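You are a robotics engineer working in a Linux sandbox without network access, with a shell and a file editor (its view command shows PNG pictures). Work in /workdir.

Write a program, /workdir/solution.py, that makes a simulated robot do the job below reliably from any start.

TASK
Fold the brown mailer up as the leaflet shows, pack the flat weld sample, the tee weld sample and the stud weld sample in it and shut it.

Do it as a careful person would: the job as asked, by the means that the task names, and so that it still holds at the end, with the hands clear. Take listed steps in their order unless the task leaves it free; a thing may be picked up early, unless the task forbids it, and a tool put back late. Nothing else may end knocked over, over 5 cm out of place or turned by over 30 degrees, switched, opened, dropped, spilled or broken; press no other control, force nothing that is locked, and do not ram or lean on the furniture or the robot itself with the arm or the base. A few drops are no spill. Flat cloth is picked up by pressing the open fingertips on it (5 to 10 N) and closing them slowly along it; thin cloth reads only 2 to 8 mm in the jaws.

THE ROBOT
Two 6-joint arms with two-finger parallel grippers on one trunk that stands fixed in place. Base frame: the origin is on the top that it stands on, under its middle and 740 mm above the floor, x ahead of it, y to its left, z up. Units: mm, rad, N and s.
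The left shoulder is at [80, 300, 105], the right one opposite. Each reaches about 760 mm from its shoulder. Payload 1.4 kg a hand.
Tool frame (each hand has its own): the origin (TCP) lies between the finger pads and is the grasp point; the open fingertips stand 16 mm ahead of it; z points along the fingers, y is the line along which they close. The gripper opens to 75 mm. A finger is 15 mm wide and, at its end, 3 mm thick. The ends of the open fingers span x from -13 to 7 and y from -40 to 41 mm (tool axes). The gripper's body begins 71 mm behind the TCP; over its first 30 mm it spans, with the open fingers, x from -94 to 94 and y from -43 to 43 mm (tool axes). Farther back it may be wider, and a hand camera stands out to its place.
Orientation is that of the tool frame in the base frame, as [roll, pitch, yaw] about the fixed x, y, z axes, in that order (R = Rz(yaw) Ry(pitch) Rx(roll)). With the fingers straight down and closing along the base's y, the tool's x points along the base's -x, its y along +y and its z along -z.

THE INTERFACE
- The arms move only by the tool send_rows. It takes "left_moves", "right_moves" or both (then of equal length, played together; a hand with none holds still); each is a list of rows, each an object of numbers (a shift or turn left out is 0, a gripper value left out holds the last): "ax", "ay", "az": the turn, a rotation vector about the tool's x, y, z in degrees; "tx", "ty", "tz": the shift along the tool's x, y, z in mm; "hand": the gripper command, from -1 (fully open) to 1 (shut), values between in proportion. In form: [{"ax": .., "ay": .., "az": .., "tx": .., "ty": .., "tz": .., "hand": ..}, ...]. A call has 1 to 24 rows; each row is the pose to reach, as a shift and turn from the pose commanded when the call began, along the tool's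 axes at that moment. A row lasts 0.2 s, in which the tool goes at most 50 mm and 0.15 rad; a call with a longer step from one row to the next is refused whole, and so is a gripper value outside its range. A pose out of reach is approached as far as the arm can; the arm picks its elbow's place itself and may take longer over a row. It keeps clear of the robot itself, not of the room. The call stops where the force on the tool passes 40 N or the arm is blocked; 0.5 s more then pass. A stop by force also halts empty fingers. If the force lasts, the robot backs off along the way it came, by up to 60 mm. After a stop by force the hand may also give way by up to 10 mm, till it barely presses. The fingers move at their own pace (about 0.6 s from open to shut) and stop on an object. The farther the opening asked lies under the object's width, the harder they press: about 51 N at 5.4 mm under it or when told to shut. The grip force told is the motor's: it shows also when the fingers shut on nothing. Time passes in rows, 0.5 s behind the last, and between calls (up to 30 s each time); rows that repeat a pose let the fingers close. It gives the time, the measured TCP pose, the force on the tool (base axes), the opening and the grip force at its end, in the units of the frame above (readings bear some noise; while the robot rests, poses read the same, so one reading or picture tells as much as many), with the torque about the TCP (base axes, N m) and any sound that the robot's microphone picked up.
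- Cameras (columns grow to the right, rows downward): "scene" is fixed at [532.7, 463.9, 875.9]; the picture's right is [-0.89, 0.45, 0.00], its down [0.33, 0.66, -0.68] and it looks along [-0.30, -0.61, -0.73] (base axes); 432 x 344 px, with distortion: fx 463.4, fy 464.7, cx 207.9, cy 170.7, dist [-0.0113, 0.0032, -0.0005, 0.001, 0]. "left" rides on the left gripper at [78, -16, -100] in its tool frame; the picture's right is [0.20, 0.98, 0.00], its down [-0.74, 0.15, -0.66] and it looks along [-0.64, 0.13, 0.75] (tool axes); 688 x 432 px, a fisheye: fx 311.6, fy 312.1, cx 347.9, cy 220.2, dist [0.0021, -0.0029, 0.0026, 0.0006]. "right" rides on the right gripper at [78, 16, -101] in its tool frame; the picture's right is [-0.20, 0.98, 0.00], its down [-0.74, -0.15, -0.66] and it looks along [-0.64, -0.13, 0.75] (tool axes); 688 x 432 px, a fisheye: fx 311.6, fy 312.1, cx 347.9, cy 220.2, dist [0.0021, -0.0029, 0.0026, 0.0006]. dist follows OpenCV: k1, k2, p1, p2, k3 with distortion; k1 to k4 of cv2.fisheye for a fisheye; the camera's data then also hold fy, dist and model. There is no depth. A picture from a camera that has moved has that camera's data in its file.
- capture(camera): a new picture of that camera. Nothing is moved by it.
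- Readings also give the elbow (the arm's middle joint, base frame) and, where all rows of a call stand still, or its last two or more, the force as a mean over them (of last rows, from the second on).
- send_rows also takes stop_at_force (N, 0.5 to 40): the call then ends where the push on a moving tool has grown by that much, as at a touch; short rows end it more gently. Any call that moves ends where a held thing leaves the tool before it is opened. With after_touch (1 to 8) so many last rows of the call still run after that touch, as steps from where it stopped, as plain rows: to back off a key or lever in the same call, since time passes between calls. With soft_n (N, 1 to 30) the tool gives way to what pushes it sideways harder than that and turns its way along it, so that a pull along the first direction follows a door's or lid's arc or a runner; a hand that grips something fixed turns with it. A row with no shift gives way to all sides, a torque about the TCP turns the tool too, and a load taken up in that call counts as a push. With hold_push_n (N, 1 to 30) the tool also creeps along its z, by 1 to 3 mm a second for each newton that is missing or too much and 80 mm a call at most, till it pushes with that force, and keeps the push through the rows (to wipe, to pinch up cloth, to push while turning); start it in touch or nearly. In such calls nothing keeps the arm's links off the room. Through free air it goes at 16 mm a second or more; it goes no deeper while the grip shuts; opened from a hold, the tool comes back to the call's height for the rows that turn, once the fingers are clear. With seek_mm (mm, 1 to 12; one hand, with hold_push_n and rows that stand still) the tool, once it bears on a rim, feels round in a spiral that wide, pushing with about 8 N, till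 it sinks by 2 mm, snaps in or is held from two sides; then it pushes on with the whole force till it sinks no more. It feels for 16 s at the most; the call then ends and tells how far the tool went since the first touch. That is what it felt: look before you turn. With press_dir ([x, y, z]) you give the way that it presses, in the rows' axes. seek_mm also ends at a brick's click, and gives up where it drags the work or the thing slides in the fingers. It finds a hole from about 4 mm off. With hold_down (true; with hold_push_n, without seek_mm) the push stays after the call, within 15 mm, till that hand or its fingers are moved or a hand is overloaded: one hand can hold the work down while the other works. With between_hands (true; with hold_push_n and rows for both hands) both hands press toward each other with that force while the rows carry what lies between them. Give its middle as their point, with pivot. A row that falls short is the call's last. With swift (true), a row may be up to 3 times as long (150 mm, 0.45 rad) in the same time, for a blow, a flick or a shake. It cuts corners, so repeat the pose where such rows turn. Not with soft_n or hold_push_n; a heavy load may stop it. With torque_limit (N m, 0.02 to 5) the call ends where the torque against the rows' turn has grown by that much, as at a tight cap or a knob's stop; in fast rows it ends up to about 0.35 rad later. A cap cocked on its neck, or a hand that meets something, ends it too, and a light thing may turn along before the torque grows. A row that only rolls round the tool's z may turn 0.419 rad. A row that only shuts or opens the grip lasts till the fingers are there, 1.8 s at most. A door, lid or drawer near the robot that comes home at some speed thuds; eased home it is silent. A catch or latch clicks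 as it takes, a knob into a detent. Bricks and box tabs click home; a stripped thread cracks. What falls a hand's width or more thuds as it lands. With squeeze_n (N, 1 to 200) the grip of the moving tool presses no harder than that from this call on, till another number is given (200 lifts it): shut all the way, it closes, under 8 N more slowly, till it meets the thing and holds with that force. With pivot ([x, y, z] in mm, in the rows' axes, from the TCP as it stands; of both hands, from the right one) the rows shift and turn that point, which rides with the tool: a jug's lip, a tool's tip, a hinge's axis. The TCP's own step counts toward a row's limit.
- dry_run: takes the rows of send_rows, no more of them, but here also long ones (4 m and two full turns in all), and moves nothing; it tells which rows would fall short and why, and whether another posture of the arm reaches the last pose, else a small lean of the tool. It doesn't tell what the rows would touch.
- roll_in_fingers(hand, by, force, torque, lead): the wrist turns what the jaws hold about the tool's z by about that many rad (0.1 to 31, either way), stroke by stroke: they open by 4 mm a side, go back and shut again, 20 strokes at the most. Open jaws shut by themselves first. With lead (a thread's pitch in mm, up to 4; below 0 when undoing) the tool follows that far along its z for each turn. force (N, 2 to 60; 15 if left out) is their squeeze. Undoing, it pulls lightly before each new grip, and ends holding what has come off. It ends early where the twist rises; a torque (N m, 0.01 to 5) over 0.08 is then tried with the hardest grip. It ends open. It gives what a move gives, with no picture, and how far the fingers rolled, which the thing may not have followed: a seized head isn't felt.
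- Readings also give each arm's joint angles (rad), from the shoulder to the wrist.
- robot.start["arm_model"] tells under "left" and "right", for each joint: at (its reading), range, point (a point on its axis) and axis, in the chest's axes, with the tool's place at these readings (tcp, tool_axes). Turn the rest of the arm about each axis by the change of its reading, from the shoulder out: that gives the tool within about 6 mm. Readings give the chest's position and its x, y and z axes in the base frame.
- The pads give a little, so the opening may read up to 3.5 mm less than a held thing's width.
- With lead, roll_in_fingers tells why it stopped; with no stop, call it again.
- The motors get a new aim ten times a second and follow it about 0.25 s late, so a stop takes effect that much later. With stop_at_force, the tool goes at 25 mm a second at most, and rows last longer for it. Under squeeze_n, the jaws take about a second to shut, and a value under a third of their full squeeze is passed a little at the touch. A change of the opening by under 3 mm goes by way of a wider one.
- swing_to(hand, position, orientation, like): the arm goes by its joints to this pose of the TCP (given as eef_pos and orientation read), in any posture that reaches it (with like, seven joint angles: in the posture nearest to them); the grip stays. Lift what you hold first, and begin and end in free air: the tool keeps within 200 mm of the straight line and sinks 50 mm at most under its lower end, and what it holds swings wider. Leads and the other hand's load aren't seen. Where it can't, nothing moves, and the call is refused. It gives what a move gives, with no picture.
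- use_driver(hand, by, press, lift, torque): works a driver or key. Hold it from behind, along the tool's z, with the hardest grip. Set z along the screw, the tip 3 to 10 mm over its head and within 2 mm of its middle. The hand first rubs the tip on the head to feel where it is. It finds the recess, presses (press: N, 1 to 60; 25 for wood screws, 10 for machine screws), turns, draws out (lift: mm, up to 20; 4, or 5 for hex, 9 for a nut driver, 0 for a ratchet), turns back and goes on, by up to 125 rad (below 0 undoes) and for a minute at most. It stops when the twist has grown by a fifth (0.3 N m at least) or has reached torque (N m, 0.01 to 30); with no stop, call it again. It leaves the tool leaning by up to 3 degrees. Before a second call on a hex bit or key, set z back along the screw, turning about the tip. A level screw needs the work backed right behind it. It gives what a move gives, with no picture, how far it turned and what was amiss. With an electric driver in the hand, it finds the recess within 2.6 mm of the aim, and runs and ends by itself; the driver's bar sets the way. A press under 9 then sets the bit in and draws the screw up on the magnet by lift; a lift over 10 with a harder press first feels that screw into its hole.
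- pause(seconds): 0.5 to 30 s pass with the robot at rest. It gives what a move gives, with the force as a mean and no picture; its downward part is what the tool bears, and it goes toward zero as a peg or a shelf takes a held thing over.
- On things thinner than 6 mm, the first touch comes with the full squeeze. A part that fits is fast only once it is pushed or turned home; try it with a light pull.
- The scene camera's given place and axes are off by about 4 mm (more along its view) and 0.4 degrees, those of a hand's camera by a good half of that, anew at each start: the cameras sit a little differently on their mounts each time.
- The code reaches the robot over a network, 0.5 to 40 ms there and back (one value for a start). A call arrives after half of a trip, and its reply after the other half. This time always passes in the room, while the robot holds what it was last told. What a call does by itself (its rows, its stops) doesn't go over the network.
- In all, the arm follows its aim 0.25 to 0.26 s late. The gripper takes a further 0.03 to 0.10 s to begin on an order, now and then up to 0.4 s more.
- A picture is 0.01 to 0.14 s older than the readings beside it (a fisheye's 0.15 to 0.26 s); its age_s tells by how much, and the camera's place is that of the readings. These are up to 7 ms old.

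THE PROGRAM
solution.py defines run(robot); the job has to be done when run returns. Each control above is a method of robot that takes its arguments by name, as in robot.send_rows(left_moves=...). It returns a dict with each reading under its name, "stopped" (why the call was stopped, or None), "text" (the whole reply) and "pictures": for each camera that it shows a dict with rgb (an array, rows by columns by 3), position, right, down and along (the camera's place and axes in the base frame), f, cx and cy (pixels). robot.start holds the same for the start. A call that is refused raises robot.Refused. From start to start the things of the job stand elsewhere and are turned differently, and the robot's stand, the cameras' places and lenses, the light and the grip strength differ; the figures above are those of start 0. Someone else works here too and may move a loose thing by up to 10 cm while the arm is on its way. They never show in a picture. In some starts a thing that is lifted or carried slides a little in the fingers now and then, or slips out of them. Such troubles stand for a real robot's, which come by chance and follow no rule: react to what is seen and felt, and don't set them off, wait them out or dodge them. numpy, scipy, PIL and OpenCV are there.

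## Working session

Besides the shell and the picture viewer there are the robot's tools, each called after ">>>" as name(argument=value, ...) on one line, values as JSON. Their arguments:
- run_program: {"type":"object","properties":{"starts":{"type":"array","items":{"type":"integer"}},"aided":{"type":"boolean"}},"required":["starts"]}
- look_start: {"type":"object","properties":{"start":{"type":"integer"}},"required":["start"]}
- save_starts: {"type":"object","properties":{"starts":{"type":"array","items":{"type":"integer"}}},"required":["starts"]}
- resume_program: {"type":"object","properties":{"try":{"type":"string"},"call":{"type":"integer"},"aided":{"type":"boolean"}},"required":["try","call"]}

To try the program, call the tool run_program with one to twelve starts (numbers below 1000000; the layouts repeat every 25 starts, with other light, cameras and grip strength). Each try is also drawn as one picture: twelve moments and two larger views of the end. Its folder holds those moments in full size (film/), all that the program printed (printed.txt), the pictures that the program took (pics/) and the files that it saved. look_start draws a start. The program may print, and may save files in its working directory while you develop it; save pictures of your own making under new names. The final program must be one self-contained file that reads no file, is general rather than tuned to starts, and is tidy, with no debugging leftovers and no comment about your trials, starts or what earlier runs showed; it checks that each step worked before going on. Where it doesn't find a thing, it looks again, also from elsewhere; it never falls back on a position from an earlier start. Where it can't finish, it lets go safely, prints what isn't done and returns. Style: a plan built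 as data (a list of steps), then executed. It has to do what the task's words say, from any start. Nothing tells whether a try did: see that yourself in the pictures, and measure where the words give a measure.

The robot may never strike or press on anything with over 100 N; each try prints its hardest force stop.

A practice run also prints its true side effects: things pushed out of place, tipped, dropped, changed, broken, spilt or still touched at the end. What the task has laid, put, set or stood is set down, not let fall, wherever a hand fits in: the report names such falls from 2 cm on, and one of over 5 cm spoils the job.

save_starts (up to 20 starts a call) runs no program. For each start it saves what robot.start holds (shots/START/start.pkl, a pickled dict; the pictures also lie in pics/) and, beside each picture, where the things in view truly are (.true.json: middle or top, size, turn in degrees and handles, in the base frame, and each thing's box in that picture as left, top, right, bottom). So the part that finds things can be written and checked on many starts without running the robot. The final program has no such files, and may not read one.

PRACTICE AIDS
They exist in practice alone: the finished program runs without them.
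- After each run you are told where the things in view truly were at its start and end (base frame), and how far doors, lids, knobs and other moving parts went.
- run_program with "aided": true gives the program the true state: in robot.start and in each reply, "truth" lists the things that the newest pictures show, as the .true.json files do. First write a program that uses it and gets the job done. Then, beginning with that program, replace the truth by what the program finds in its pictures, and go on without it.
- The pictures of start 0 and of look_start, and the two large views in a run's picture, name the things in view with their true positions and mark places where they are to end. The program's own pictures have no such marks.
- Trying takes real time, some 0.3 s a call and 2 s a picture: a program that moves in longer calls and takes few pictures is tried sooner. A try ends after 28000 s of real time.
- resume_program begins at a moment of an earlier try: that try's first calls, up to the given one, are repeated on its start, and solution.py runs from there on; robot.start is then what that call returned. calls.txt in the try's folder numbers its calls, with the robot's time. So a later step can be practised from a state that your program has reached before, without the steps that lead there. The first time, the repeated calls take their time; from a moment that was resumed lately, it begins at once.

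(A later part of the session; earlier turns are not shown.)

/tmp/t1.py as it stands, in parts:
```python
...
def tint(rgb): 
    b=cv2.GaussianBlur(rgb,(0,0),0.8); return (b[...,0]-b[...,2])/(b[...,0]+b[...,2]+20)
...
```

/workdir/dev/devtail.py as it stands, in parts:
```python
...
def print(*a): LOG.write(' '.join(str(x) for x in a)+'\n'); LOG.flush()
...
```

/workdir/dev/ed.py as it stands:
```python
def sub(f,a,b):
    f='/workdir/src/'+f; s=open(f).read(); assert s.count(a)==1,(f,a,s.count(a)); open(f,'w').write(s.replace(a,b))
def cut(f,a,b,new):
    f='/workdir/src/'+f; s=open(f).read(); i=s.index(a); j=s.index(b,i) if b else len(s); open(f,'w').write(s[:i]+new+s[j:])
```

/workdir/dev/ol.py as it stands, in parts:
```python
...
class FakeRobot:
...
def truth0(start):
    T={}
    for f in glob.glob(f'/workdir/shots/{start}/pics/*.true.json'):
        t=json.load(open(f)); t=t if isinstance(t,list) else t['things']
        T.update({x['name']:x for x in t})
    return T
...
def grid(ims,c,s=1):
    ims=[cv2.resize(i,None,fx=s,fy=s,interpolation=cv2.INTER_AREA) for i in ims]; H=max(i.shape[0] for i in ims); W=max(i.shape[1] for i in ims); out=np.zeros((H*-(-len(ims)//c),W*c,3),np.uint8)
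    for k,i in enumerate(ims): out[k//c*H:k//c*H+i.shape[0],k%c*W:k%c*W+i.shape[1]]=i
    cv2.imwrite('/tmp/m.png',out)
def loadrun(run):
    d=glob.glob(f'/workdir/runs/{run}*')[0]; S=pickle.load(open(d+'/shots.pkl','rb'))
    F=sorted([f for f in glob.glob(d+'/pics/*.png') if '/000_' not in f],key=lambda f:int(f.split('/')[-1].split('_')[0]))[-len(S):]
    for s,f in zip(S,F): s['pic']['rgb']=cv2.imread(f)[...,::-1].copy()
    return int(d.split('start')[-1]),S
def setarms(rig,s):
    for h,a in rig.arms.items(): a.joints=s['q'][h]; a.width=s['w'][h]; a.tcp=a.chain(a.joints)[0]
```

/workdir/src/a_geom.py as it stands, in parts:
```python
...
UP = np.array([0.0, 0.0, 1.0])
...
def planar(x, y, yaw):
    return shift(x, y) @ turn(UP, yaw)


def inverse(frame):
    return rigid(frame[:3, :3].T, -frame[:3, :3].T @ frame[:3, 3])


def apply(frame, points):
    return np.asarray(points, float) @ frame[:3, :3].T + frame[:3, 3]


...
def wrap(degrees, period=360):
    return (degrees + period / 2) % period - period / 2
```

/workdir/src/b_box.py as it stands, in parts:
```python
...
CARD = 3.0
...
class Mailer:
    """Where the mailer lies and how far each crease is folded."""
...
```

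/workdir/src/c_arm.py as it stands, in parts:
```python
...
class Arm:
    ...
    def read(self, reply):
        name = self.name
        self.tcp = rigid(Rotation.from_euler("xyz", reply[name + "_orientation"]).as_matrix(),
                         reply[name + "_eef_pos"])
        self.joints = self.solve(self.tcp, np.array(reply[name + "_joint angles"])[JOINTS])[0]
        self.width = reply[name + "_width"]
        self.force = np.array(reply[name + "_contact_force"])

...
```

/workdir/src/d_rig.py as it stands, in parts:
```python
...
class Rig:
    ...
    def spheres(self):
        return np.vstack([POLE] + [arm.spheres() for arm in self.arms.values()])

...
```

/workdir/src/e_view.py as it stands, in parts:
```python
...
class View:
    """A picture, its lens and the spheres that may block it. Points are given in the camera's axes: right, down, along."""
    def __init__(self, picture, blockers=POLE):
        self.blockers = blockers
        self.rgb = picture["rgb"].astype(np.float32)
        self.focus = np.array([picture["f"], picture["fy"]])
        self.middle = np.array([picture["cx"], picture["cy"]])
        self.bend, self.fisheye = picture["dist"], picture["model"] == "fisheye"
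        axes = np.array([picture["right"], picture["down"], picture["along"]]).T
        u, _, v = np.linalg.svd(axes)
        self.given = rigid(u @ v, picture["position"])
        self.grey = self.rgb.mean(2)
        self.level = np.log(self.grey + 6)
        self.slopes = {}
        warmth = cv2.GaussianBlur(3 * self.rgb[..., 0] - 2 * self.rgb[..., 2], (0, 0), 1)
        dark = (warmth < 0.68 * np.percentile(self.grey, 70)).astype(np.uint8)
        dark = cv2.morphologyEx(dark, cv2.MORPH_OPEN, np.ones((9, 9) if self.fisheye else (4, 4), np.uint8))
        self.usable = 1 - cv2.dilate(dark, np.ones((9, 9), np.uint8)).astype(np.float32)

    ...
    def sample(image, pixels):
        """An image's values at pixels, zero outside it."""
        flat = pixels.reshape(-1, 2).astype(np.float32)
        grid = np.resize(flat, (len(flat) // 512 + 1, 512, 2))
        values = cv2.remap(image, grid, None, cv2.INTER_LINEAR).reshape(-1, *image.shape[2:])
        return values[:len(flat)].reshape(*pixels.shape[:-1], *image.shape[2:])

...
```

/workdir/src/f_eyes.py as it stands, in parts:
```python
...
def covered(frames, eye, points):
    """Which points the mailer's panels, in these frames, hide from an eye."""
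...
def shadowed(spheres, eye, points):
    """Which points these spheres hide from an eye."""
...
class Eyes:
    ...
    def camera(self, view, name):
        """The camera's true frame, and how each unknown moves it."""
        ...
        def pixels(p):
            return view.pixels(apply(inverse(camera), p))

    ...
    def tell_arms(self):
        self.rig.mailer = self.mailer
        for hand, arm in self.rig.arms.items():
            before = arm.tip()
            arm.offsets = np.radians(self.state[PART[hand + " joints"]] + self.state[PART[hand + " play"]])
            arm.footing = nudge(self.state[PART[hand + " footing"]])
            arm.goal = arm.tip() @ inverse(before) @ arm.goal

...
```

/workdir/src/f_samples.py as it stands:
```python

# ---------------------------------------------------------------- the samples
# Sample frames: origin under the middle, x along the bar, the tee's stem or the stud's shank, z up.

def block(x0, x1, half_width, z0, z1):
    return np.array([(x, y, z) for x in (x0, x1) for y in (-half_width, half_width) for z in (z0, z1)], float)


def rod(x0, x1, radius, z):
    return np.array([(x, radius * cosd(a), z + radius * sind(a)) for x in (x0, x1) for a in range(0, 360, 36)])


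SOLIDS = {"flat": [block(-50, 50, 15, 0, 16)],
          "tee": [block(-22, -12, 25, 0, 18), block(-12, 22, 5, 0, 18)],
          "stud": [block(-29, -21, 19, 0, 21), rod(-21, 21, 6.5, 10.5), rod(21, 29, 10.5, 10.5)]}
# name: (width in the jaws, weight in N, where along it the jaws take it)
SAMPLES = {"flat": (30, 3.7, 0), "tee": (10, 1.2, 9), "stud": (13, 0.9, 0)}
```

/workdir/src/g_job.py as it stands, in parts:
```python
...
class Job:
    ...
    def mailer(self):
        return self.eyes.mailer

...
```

View /tmp/m.png

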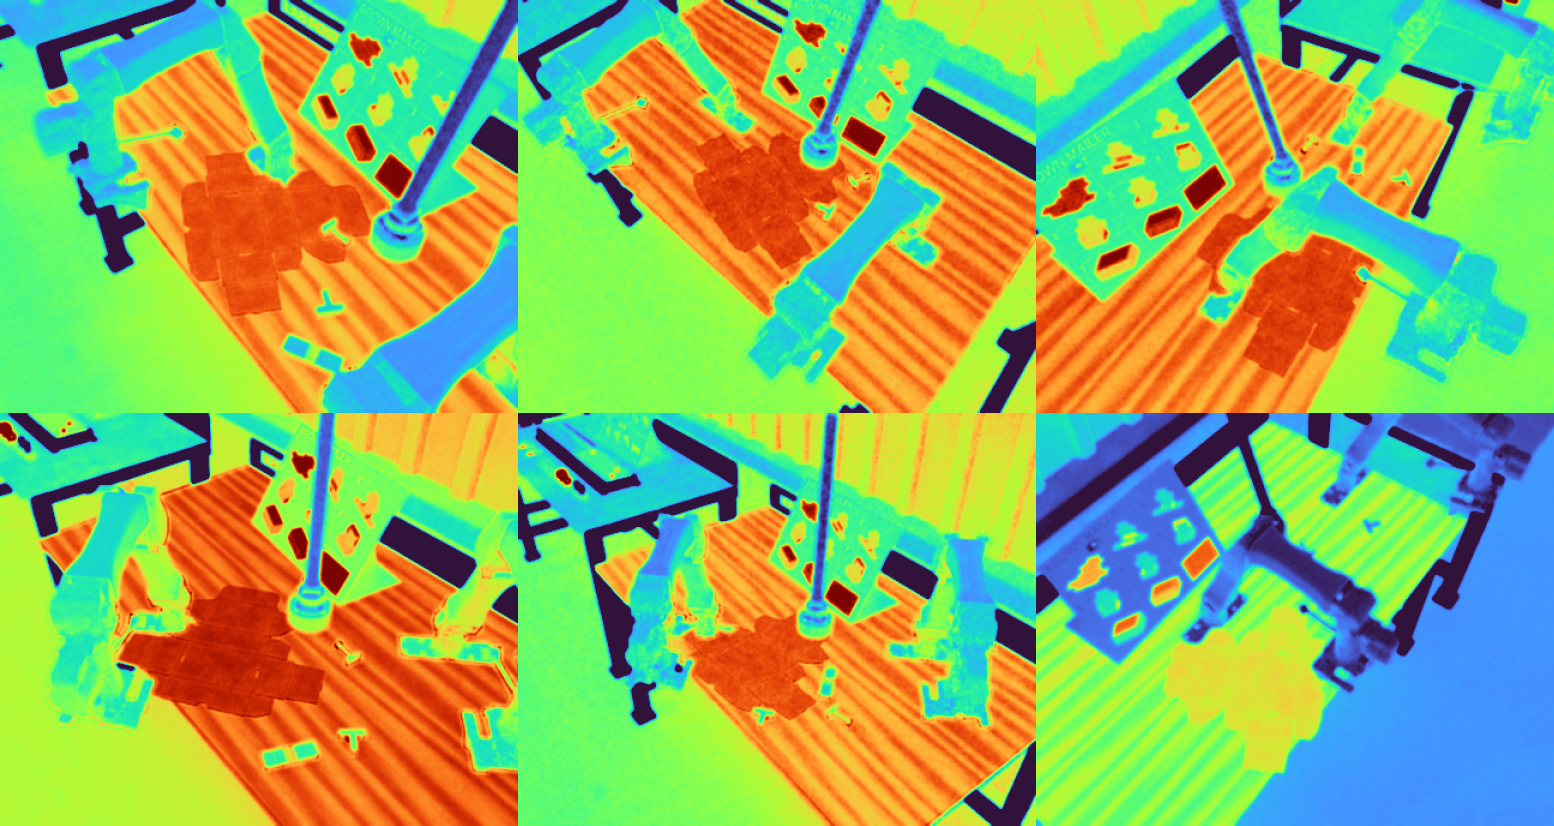

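```bash
cd /workdir; cat >> src/f_samples.py <<'E'


class Plan:
    """A picture laid flat on the table: where the table can be seen, and where something grey lies on it."""

    def __init__(self, view, camera, mailer, middle, half, cell):
        self.eye, self.cell, steps = camera[:3, 3], cell, np.arange(-half, half + 1, cell)
        self.ground = np.stack(np.meshgrid(steps + middle[0], steps + middle[1], [0.0], indexing="ij"), -1)[:, :, 0]
        at = view.pixels(apply(inverse(camera), self.ground))
        rgb = view.sample(cv2.GaussianBlur(view.rgb, (0, 0), 0.7), at)
        self.grey, warmth = rgb.mean(2), rgb[..., 0] - rgb[..., 2]
        self.tint = warmth / (rgb[..., 0] + rgb[..., 2] + 20)
        seen = (view.sample(np.ones_like(view.grey), at) > 0.99) & (np.linalg.norm(at - view.middle, axis=2) < 335)
        seen &= np.linalg.norm(self.ground - self.eye, axis=2) < 2.6 * self.eye[2]
        points = self.ground[seen] + CARD * UP
        seen[seen] = ~shadowed(view.blockers + (0, 0, 0, 2.5), self.eye, points) & ~covered(mailer.panels, self.eye, points)
        self.seen = seen
        self.wood = seen & (self.tint > np.percentile(self.tint[seen], 85) - 0.075) if seen.any() else seen
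        usual = [self.around(values) for values in (warmth, self.tint, self.grey)]
        paler = np.minimum((0.8 - warmth / usual[0].clip(8)) / 0.25, (usual[1] - self.tint - 0.025) / 0.04)
        self.metal = np.float32(np.maximum(paler, (0.58 - self.grey / usual[2].clip(8)) / 0.14).clip(0, 1) * seen)
        self.light = self.grey / usual[2].clip(8)

    def around(self, values):
        """The mean of some values over the wood and card nearby."""
        n = int(120 / self.cell) | 1
        weights = np.float32(self.wood) + 1e-4
        return cv2.blur(values * weights, (n, n)) / cv2.blur(weights, (n, n))

    def blobs(self, most):
        """The middles of small grey things, the clearest first."""
        seen = np.float32(self.seen) + 1e-3
        small, wide = (cv2.GaussianBlur(self.metal, (0, 0), mm / self.cell) for mm in (10, 36))
        score = small - wide / cv2.GaussianBlur(seen, (0, 0), 36 / self.cell)
        peaks = (score > 0.14) & (score == cv2.dilate(score, np.ones((int(75 / self.cell),) * 2, np.uint8)))
        return self.ground[peaks][np.argsort(-score[peaks])[:most]]

    def shape(self, name, place):
        """A sample's outline as the camera would show it, in a square about its place."""
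        half, n = 76, int(76 / self.cell)
        mask = np.zeros((2 * n + 1, 2 * n + 1), np.uint8)
        for solid in SOLIDS[name]:
            rays = apply(planar(*place), solid) - self.eye
            flat = (self.eye - rays * self.eye[2] / rays[:, 2:])[:, :2] - place[:2]
            cv2.fillConvexPoly(mask, cv2.convexHull(np.int32(8 * (flat[:, ::-1] + half) / self.cell)), 1, shift=3)
        return mask

    def match(self, name, places):
        """Slides a sample's outlines over the plan. Gives how well the best one fits, and its place."""
        best, ones = [], [np.ones((int(2 * mm / self.cell) | 1,) * 2, np.uint8) for mm in (3, 12)]
        for place in places:
            inside = self.shape(name, np.array(place))
            near, far = (cv2.dilate(inside, kernel) for kernel in ones)
            hit, stray = (cv2.matchTemplate(self.metal, np.float32(mask), cv2.TM_CCORR) for mask in (inside, far - near))
            hidden = cv2.matchTemplate(np.float32(~self.seen), np.float32(inside), cv2.TM_CCORR)
            fit = (hit + 0.4 * hidden) / (inside.sum() + stray + 0.5 * (
                cv2.matchTemplate(self.metal, np.float32(near - inside), cv2.TM_CCORR)))
            i, j = np.unravel_index(fit.argmax(), fit.shape)
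            n = len(inside)
            light = np.median(self.light[i:i + n, j:j + n][inside > 0])
            odd = {"flat": 0, "tee": 0.55 - light, "stud": light - 0.65}[name]
            best.append((fit[i, j] - max(0, odd), (*self.ground[i + n // 2, j + n // 2, :2], place[2])))
        return max(best)


def find_samples(view, camera, mailer, middle, half):
    """The samples in a square of the table, as {name: (fit, place)}; and the plan of that square."""
    whole, found = Plan(view, camera, mailer, middle, half, 5), {}
    for x, y, _ in whole.blobs(8):
        rough = Plan(view, camera, mailer, (x, y), 110, 2)
        fit, place, name = max((*rough.match(name, [(x, y, yaw) for yaw in range(0, 180 if name == "flat" else 360, 12)]),
                                name) for name in SOLIDS)
        if fit > 0.45:
            fit, place = Plan(view, camera, mailer, place, 84, 1).match(
                name, [np.add(place, (0, 0, yaw)) for yaw in range(-10, 11, 2)])
            found[name] = max((fit, place), found.get(name, (0,)))
    return found, whole
E
cat > /tmp/t2.py <<'E'
exec(open('/workdir/dev/ol.py').read())
ims=[]
for s in range(25):
    T=truth0(s); job=Job(FakeRobot(s)); st=job.rig.robot.start
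    v=View(st['pictures']['scene'],job.rig.spheres()); t=time.time()
    found,P=find_samples(v,v.given,Mailer(),(300,0),720); out='%2d %.1fs'%(s,time.time()-t)
    for n in SOLIDS:
        k=T.get(n+' weld sample')
        if n in found and k: f,p=found[n]; out+=' | %s %.2f d %4d,%4d,%4d'%(n,f,p[0]-k['centre'][0],p[1]-k['centre'][1],wrap(p[2]-k['yaw']-(90 if n=='tee' else 0),180 if n=='flat' else 360))
        else: out+=' | %s --                   '%n
    print(out)
    if s in(1,11,12,18,23,3,15,9): ims.append(np.uint8(np.dstack([P.wood*90+P.seen*50,P.metal*255,P.metal*255]))[30:250])
grid(ims,4,1.3)
E
python3 /tmp/t2.py
```

```text
 0 3.5s | flat 0.87 d   -5,  -2,  -1 | tee 0.68 d    9, -86,  81 | stud 0.87 d   -4,  -2,   1
 1 3.5s | flat 0.84 d   -1,  -1,  -1 | tee 0.82 d   -3,  -1,  -1 | stud 0.83 d    0,  -1,  -2
 2 3.8s | flat 0.71 d -637,  86,  83 | tee 0.87 d    2,  -8,   0 | stud --                   
 3 3.5s | flat 0.74 d -536,-115, -83 | tee 0.73 d   -6,  -7,  -1 | stud 0.64 d   -4,  -5,   3
 4 4.0s | flat 0.88 d    7, -16,  -1 | tee 0.72 d    6, -17,   0 | stud 0.76 d    8, -16,   2
 5 4.1s | flat 0.78 d   -4,  -3,   0 | tee --                    | stud 0.72 d -123,-794,-159
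 6 4.8s | flat 0.87 d    1,   2,   2 | tee 0.72 d    0,   0,   4 | stud 0.82 d    1,   6,   1
 7 3.9s | flat 0.69 d   -6,  10,   0 | tee 0.67 d  -12,  -4, 122 | stud 0.72 d   -8,   4,   7
 8 3.7s | flat 0.82 d -623,-812,  80 | tee --                    | stud 0.71 d    7,-384, 168
 9 4.7s | flat 0.75 d    3,  -2,  -1 | tee 0.67 d -307,-229, 119 | stud 0.82 d   -1,   1,  -1
10 4.6s | flat 0.82 d   -3,   1,  -1 | tee 0.71 d -291,-432,  34 | stud 0.76 d   -4,   1,   0
11 3.8s | flat 0.83 d   76, 446,  70 | tee 0.60 d    5,   9,-122 | stud 0.63 d    4, -10,  -3
12 3.8s | flat 0.88 d    0,   0,   0 | tee 0.72 d    2,  -2,  -1 | stud 0.74 d    3,  -3,   1
13 4.2s | flat 0.67 d -347,-256, -24 | tee 0.75 d    1,   2,   0 | stud 0.64 d  -38,-329,  89
14 3.9s | flat 0.73 d -456, -58, -29 | tee 0.77 d   -6,   1,   1 | stud 0.83 d   -4,   1,   0
15 4.3s | flat 0.71 d -543, -80, -59 | tee 0.62 d   63, -53, 178 | stud 0.69 d   29,-242, 126
16 4.4s | flat 0.74 d -471, 121, -62 | tee 0.64 d  -18,  14, 122 | stud --                   
17 4.5s | flat 0.78 d -167, 670,  76 | tee 0.60 d -433,-223, -38 | stud --                   
18 4.1s | flat 0.84 d    2,  -5,   0 | tee 0.71 d    2,  -6,  -1 | stud 0.69 d    5,  -6,   4
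19 3.8s | flat 0.80 d  -10,  11,  -2 | tee 0.61 d  -21,  10,-133 | stud 0.60 d -287,-170,-164
20 3.3s | flat 0.78 d  307, -96, -24 | tee 0.72 d    6,  -6,   0 | stud 0.60 d   11, -16,  -2
21 3.6s | flat 0.84 d   -3,  -2,   0 | tee 0.72 d   -3,   1,  -1 | stud 0.70 d -105,  14,-120
22 3.5s | flat 0.84 d  347,-149,  78 | tee 0.54 d -201, 193,  75 | stud --                   
23 4.4s | flat 0.77 d -358, 622, -87 | tee 0.72 d   -9,  -5,  -2 | stud 0.50 d  236, 372, 148
24 4.2s | flat 0.83 d   -7, -10,  -2 | tee 0.68 d    2, 439,-168 | stud 0.61 d -151,-370, 148
```

View /tmp/m.png

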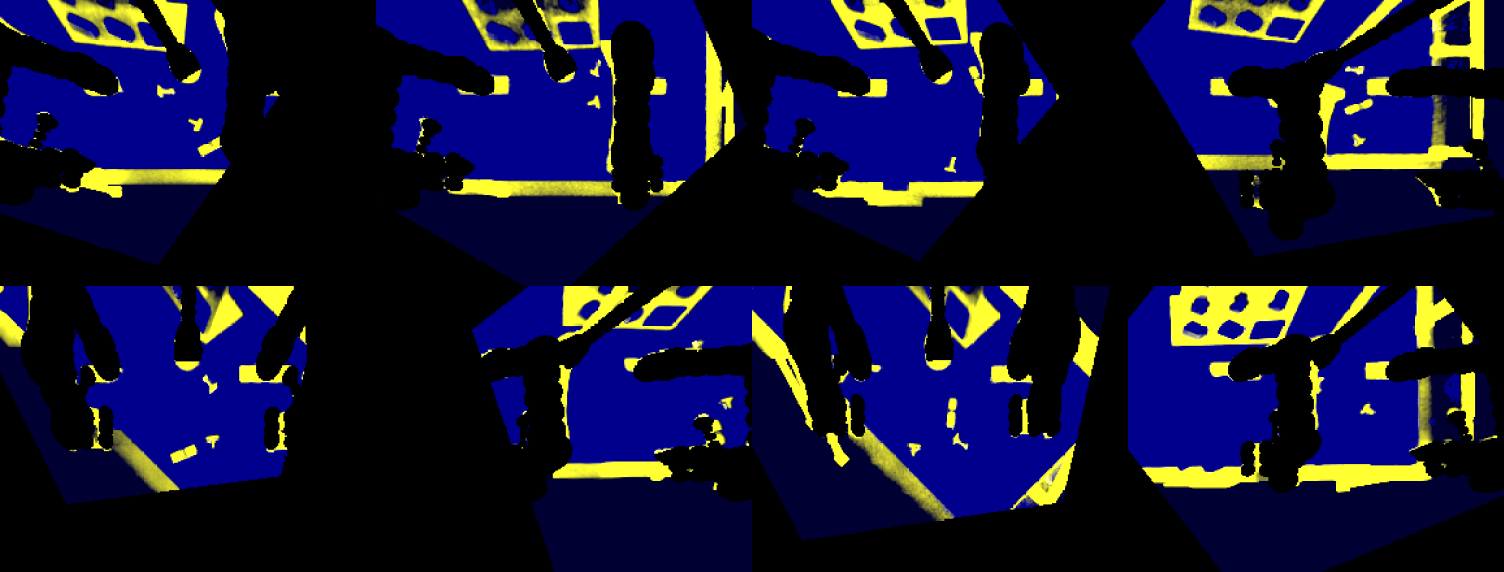

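```bash
cd /workdir; python3 - <<'E'
exec(open('dev/ed.py').read())
cut('f_samples.py','class Plan',None,'''class Plan:
    """A picture laid flat on the table: where the table can be seen, and where something grey lies on it."""

    def __init__(self, view, camera, mailer, middle, half, cell):
        self.eye, self.cell, steps = camera[:3, 3], cell, np.arange(-half, half + 1, cell)
        self.ground = np.stack(np.meshgrid(steps + middle[0], steps + middle[1], [0.0], indexing="ij"), -1)[:, :, 0]
        at = view.pixels(apply(inverse(camera), self.ground))
        rgb = view.sample(view.smooth, at)
        grey, warmth = rgb.mean(2), rgb[..., 0] - rgb[..., 2]
        tint = warmth / (rgb[..., 0] + rgb[..., 2] + 20)
        seen = (view.sample(np.ones_like(view.grey), at) > 0.99) & (np.linalg.norm(at - view.middle, axis=2) < 335)
        seen &= np.linalg.norm(self.ground - self.eye, axis=2) < 2.6 * self.eye[2]
        seen &= (np.abs(np.abs(self.ground[..., :2]) - FOOT[0]) > FOOT[1]).any(2) | (self.ground[..., 0] < 0)
        points = self.ground[seen] + CARD * UP
        seen[seen] = ~shadowed(view.blockers + (0, 0, 0, 2.5), self.eye, points) & ~covered(mailer.panels, self.eye, points)
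        self.seen, self.wood = seen, seen & (tint > view.warm - 0.07)
        usual = [self.around(values) for values in (warmth, tint, grey)]
        self.light = grey / usual[2].clip(8)
        paler = np.minimum((0.8 - warmth / usual[0].clip(8)) / 0.25, (usual[1] - tint - 0.025) / 0.04)
        self.metal = np.float32(np.maximum(paler, (0.58 - self.light) / 0.14).clip(0, 1) * seen)
        self.odd = np.float32(np.where(seen, np.maximum(self.metal, ~self.wood), 0.5))

    def around(self, values):
        """The mean of some values over the wood and card nearby."""
        n = int(120 / self.cell) | 1
        weights = np.float32(self.wood) + 1e-4
        return cv2.blur(values * weights, (n, n)) / cv2.blur(weights, (n, n))

    def blobs(self, most):
        """The middles of small grey things, the clearest first."""
        score = cv2.GaussianBlur(self.metal, (0, 0), 10 / self.cell) - cv2.GaussianBlur(self.odd, (0, 0), 36 / self.cell)
        peaks = (score > 0.14) & (score == cv2.dilate(score, np.ones((int(75 / self.cell),) * 2, np.uint8)))
        return self.ground[peaks][np.argsort(-score[peaks])[:most]]

    def shape(self, name, place):
        """A sample's outline as the camera would show it, in a square about its place."""
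        half, n = 76, int(76 / self.cell)
        mask = np.zeros((2 * n + 1, 2 * n + 1), np.uint8)
        for solid in SOLIDS[name]:
            rays = apply(planar(*place), solid) - self.eye
            flat = (self.eye - rays * self.eye[2] / rays[:, 2:])[:, :2] - place[:2]
            cv2.fillConvexPoly(mask, cv2.convexHull(np.int32(8 * (flat[:, ::-1] + half) / self.cell)), 1, shift=3)
        return mask

    def match(self, name, places):
        """Slides a sample's outlines over the plan. Gives how well the best one fits, and its place."""
        best, ones = [], [np.ones((int(2 * mm / self.cell) | 1,) * 2, np.uint8) for mm in (3, 12)]
        for place in places:
            inside = self.shape(name, np.array(place))
            near, far = (cv2.dilate(inside, kernel) for kernel in ones)
            hit, stray = (cv2.matchTemplate(image, np.float32(mask), cv2.TM_CCORR)
                          for image, mask in ((self.metal, inside), (self.odd, far - 0.5 * near - 0.5 * inside)))
            fit, n = hit / (inside.sum() + stray), len(inside)
            i, j = np.unravel_index(fit.argmax(), fit.shape)
            light = np.percentile(self.light[i:i + n, j:j + n][inside > 0], 70)
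            unlike = {"flat": 0, "tee": 0.6 - light, "stud": light - 0.65}[name]
            best.append((fit[i, j] - max(0, unlike), (*self.ground[i + n // 2, j + n // 2, :2], place[2])))
        return max(best)


def find_samples(view, camera, mailer, middle, half):
    """The samples in a square of the table, as {name: (fit, place)}; and the plan of that square."""
    whole, found = Plan(view, camera, mailer, middle, half, 5), {}
    for x, y, _ in whole.blobs(6):
        rough = Plan(view, camera, mailer, (x, y), 110, 2)
        fit, place, name = max((*rough.match(name, [(x, y, yaw) for yaw in range(0, 180 if name == "flat" else 360, 15)]),
                                name) for name in SOLIDS)
        if fit > 0.45:
            fit, place = Plan(view, camera, mailer, place, 84, 1).match(
                name, [np.add(place, (0, 0, yaw)) for yaw in range(-10, 11, 2)])
            found[name] = max((fit, place), found.get(name, (0,)))
    return found, whole
''')
sub('f_samples.py','''SAMPLES = {"flat": (30, 3.7, 0), "tee": (10, 1.2, 9), "stud": (13, 0.9, 0)}
''','''SAMPLES = {"flat": (30, 3.7, 0), "tee": (10, 1.2, 9), "stud": (13, 0.9, 0)}
FOOT = (62, 300), (42, 106)  # middle and half size of the plate that an arm stands on
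''')
sub('e_view.py','''        self.slopes = {}
''','''        self.slopes = {}
        self.smooth = cv2.GaussianBlur(self.rgb, (0, 0), 0.7)
        red, _, blue = self.smooth[self.grey > 40].T
        self.warm = np.percentile((red - blue) / (red + blue + 20), 88)
''')
E
python3 /tmp/t2.py
```

```text
 0 2.0s | flat 0.77 d   -5,  -2,  -1 | tee 0.63 d -127,-292,  39 | stud 0.87 d   -4,  -2,   1
 1 3.1s | flat 0.70 d    4, -10,   1 | tee 0.82 d   -3,  -1,  -1 | stud 0.78 d    0,  -1,   0
 2 4.4s | flat 0.69 d -434, -29,   2 | tee 0.79 d    2,  -8,   2 | stud --                   
 3 2.8s | flat 0.65 d -352, 330, -83 | tee 0.73 d   -6,  -7,   0 | stud 0.63 d   -4,  -6,   0
 4 3.2s | flat 0.89 d    7, -16,  -1 | tee 0.72 d    6, -17,  -1 | stud 0.75 d    8, -16,   2
 5 2.2s | flat 0.65 d   -5,  -1,   0 | tee --                    | stud 0.56 d -123,-792,-161
 6 2.6s | flat 0.88 d    0,   1,   2 | tee 0.72 d    0,   0,   3 | stud 0.81 d    1,   6,   1
 7 3.7s | flat 0.67 d -230,-688, -35 | tee 0.63 d  -13,  -2, 121 | stud --                   
 8 2.1s | flat 0.72 d -621,-921,  78 | tee --                    | stud --                   
 9 1.8s | flat 0.71 d -227, -60, -25 | tee 0.51 d -279,-210, -61 | stud 0.77 d   -1,   1,   0
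10 3.1s | flat 0.72 d -399,-352, -79 | tee --                    | stud 0.77 d   -4,   1,   1
11 2.7s | flat 0.78 d    2,  -9,  -1 | tee 0.61 d    1,  -8,  -6 | stud 0.64 d    4,  -9,  -3
12 2.4s | flat 0.89 d    0,   0,   0 | tee 0.71 d    1,  -2,  -1 | stud 0.74 d    3,  -3,   4
13 2.5s | flat 0.59 d -459,-457, -86 | tee 0.74 d    1,   2,   0 | stud --                   
14 2.5s | flat 0.72 d -457, -59, -27 | tee 0.57 d   -6,   0,  -3 | stud 0.78 d   -4,   1,   1
15 1.6s | flat 0.66 d -542, -80, -58 | tee 0.60 d -332,-339, 144 | stud --                   
16 1.7s | flat 0.70 d -366,-290,  78 | tee 0.62 d -288,-240,  98 | stud --                   
17 2.2s | flat 0.72 d -474,-243, -23 | tee 0.60 d -423,-241,  76 | stud --                   
18 3.5s | flat 0.83 d    2,  -5,   0 | tee 0.70 d    2,  -6,   0 | stud 0.69 d    5,  -6,   4
19 2.5s | flat 0.81 d  -10,  11,  -2 | tee --                    | stud --                   
20 2.7s | flat 0.72 d -244,-421, -34 | tee 0.72 d    6,  -6,   1 | stud 0.61 d   12, -16,  -2
21 1.9s | flat 0.84 d   -3,  -2,  -1 | tee 0.72 d   -4,   1,  -1 | stud 0.50 d -105,  12,-119
22 1.5s | flat 0.71 d   -1,   4,   0 | tee --                    | stud --                   
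23 2.1s | flat 0.75 d -333,-454,   1 | tee 0.72 d   -9,  -5,  -2 | stud --                   
24 1.7s | flat 0.74 d   -3, -10,  -2 | tee 0.45 d   -2, 438,-166 | stud --                   
```

View /tmp/m.png

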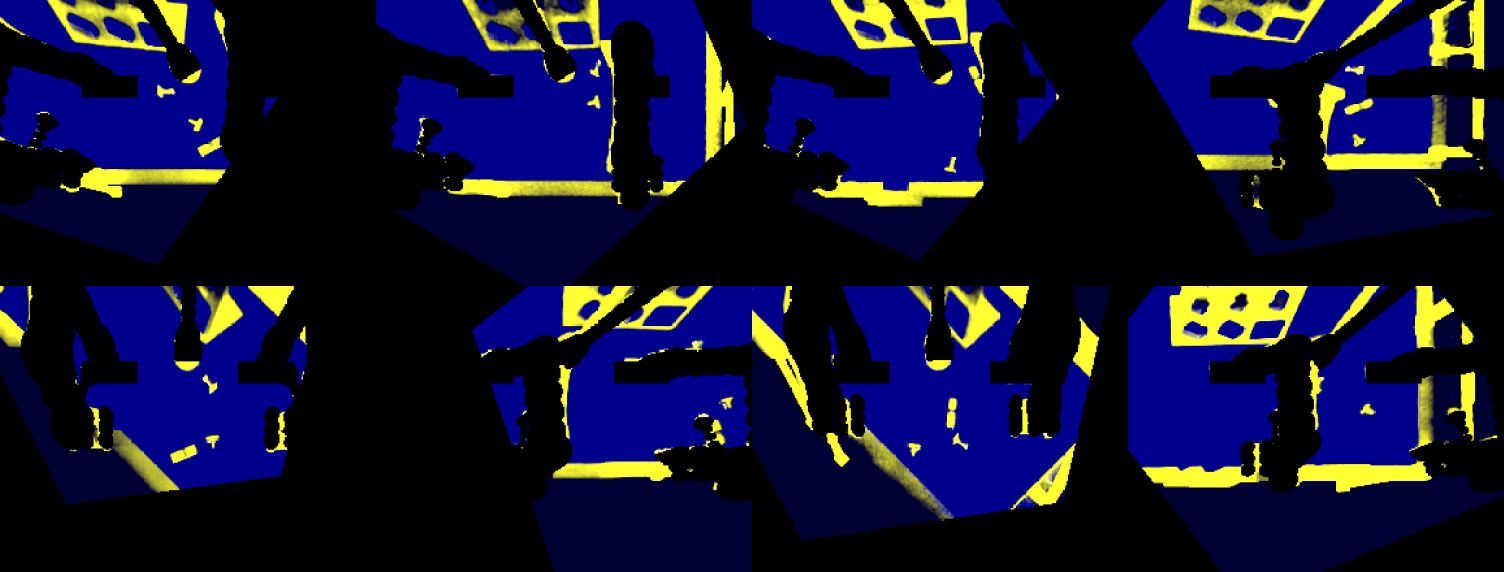

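```bash
cd /workdir; cat > /tmp/t3.py <<'E'
exec(open('/workdir/dev/ol.py').read())
ims=[]
for s in (22,12,18,9,11,17):
    st=FakeRobot(s).start; out=None
    g=np.stack(np.meshgrid(np.arange(800,-300,-3),np.arange(750,-750,-3),[0.],indexing='ij'),-1)[:,:,0]
    v=View(st['pictures']['scene']); im=np.ascontiguousarray(v.sample(v.rgb,v.pixels(apply(inverse(v.given),g)))[...,::-1].astype(np.uint8))
    P=lambda x,y:(int((750-y)/3),int((800-x)/3))
    for x,y in((60,300),(60,-300),(0,0)): cv2.circle(im,P(x,y),4,(0,0,255),-1)
    cv2.circle(im,P(269,-10),92,(0,255,0),1); cv2.putText(im,str(s),(5,20),0,.7,(0,255,255),2); ims.append(im)
grid(ims,3)
E
python3 /tmp/t3.py; cp /tmp/m.png /tmp/m1.png; dev/mont 3 0.75 shots/22/pics/*.png
```

```text
(no output)
```

View /tmp/m1.png

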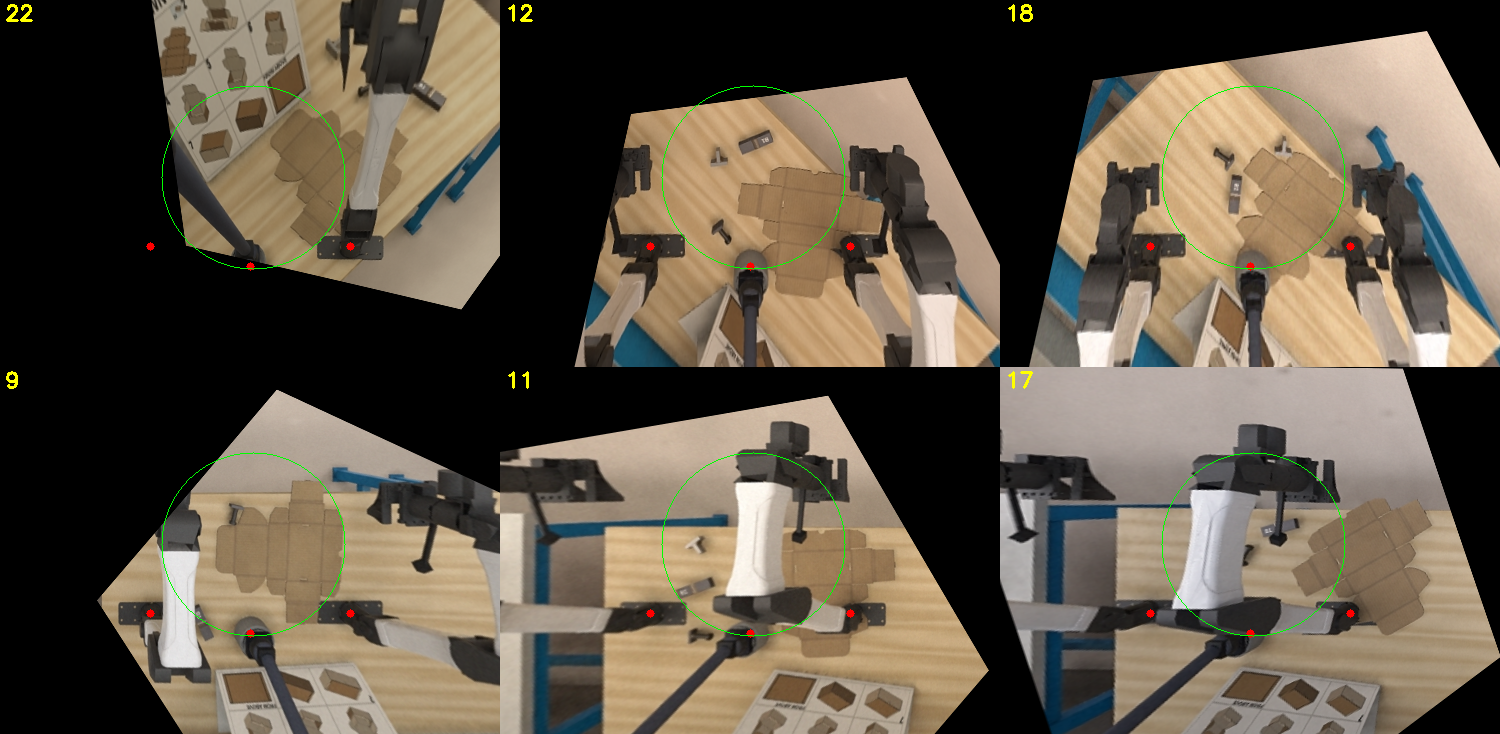

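View /tmp/m.png

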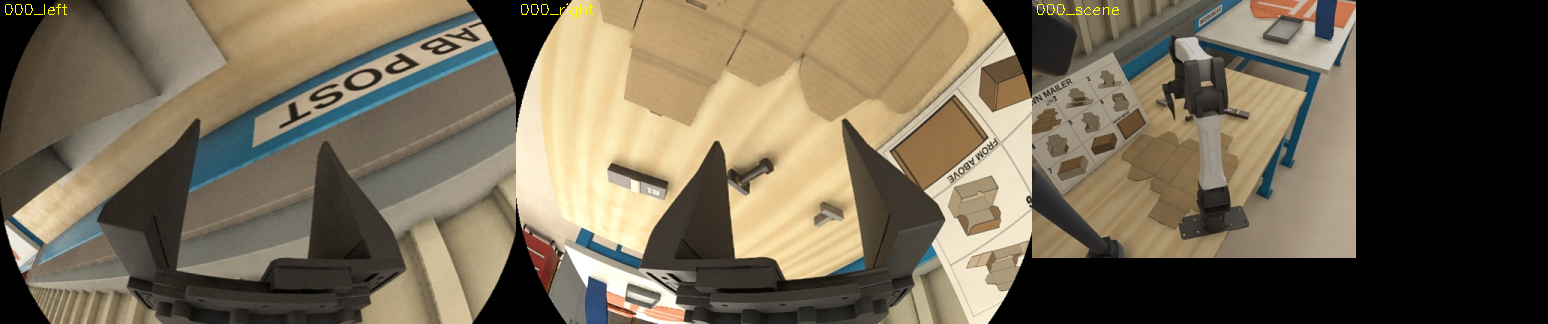

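```bash
cd /workdir; cat > /tmp/t3.py <<'E'
exec(open('/workdir/dev/ol.py').read())
ims=[]
for s in range(25):
    if s in(22,12,18,9,11): continue
    st=FakeRobot(s).start; out=None
    g=np.stack(np.meshgrid(np.arange(480,-300,-4),np.arange(760,-520,-4),[0.],indexing='ij'),-1)[:,:,0]
    v=View(st['pictures']['scene']); im=np.ascontiguousarray(v.sample(v.rgb,v.pixels(apply(inverse(v.given),g)))[...,::-1].astype(np.uint8))
    P=lambda x,y:(int((760-y)/4),int((480-x)/4))
    for x,y in((60,300),(60,-300),(0,0)): cv2.circle(im,P(x,y),3,(0,0,255),-1)
    cv2.line(im,P(-60,400),P(-60,-400),(0,0,255)); cv2.circle(im,P(269,-10),62,(0,255,0),1); cv2.putText(im,str(s),(5,20),0,.7,(0,255,255),2); ims.append(im)
grid(ims,5)
E
python3 /tmp/t3.py
```

```text
(no output)
```

View /tmp/m.png

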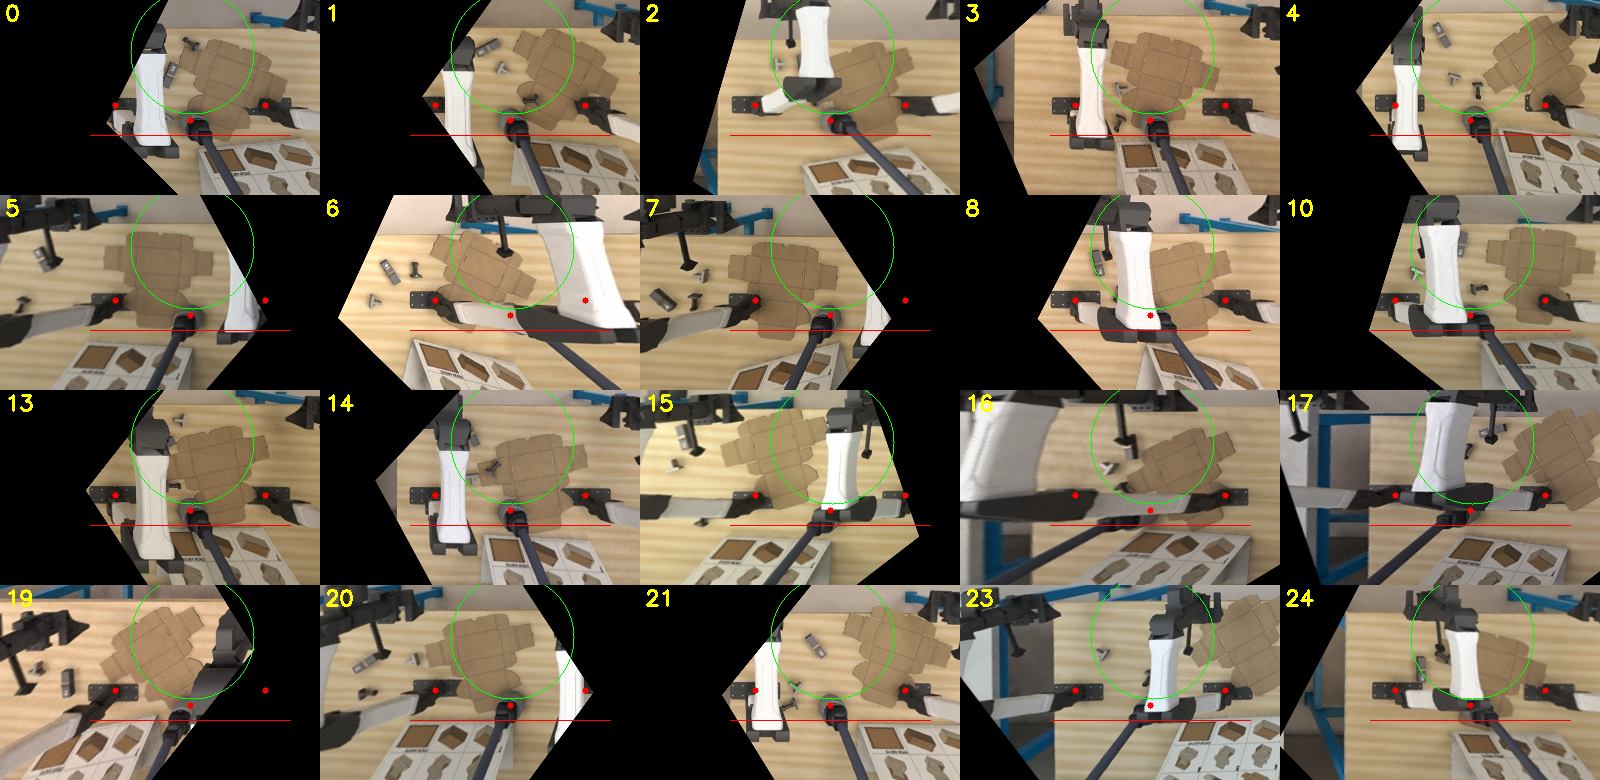

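```bash
cd /workdir; python3 - <<'E'
exec(open('dev/ed.py').read())
sub('f_samples.py','''            unlike = {"flat": 0, "tee": 0.6 - light, "stud": light - 0.65}[name]
''','''            unlike = {"flat": light - 0.85, "tee": 0.6 - light, "stud": light - 0.65}[name]
''')
sub('f_samples.py','far - 0.5 * near - 0.5 * inside','1.5 * far - near - 0.5 * inside')
E
cat > /tmp/t4.py <<'E'
exec(open('/workdir/dev/ol.py').read())
ims=[]
for run in sys.argv[1:]:
  st,S=loadrun(run); job=Job(FakeRobot(st))
  for s in S:
    if 'post' not in s: continue
    setarms(job.rig,s); job.eyes.state=s['post'][0].copy(); job.eyes.tell_arms()
    v=View(s['pic'],job.rig.spheres()); t=time.time(); cam=job.eyes.camera(v,s['cam'])[0]
    found,P=find_samples(v,cam,job.mailer,(300,0),720); out='%s %3d %s %.1fs'%(run,s['call'],s['cam'][0],time.time()-t)
    for n in SOLIDS:
        k=s['things'].get(n+' weld sample')
        if n in found and k: f,p=found[n]; out+=' | %s %.2f d %4d,%4d,%4d'%(n,f,p[0]-k['centre'][0],p[1]-k['centre'][1],wrap(p[2]-k['yaw']-(90 if n=='tee' else 0),180 if n=='flat' else 360))
        else: out+=' | %s --                   '%n
    print(out); ims.append(v.rgb[...,::-1].astype(np.uint8))
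grid(ims[:12],4,.57)
E
python3 /tmp/t4.py 052
```

```text
052 539 l 1.0s | flat 0.87 d    3,   2,   0 | tee --                    | stud --                   
052 551 l 0.3s | flat --                    | tee --                    | stud --                   
052 560 l 0.4s | flat --                    | tee --                    | stud --                   
052 564 l 0.9s | flat --                    | tee 0.75 d    5,   3,   1 | stud --                   
052 576 l 0.3s | flat --                    | tee --                    | stud --                   
052 583 l 0.3s | flat --                    | tee --                    | stud --                   
052 588 l 1.1s | flat --                    | tee 0.52 d -350, 227, 166 | stud 0.81 d   -2,   5,  -1
052 600 l 0.5s | flat --                    | tee --                    | stud --                   
052 604 l 0.6s | flat --                    | tee --                    | stud --                   
052 616 l 0.4s | flat --                    | tee --                    | stud --                   
052 619 l 0.6s | flat --                    | tee --                    | stud --                   
052 623 r 0.8s | flat --                    | tee --                    | stud --                   
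052 626 r 1.7s | flat --                    | tee 0.47 d -492, 220,-178 | stud --                   
052 638 l 0.1s | flat --                    | tee --                    | stud --                   
052 649 l 0.1s | flat --                    | tee --                    | stud --                   
052 653 r 0.9s | flat --                    | tee 0.50 d    0,   7,   1 | stud --                   
052 656 r 1.3s | flat 0.49 d -448, 187,  86 | tee 0.49 d   -2,  10,  10 | stud --                   
052 666 l 1.0s | flat 0.52 d  139, -21,  -3 | tee --                    | stud --                   
052 669 l 1.1s | flat 0.56 d  139, -81,  -3 | tee 0.47 d -489, -49,  73 | stud --                   
052 680 l 1.0s | flat --                    | tee 0.50 d -474, 275, 107 | stud --                   
```

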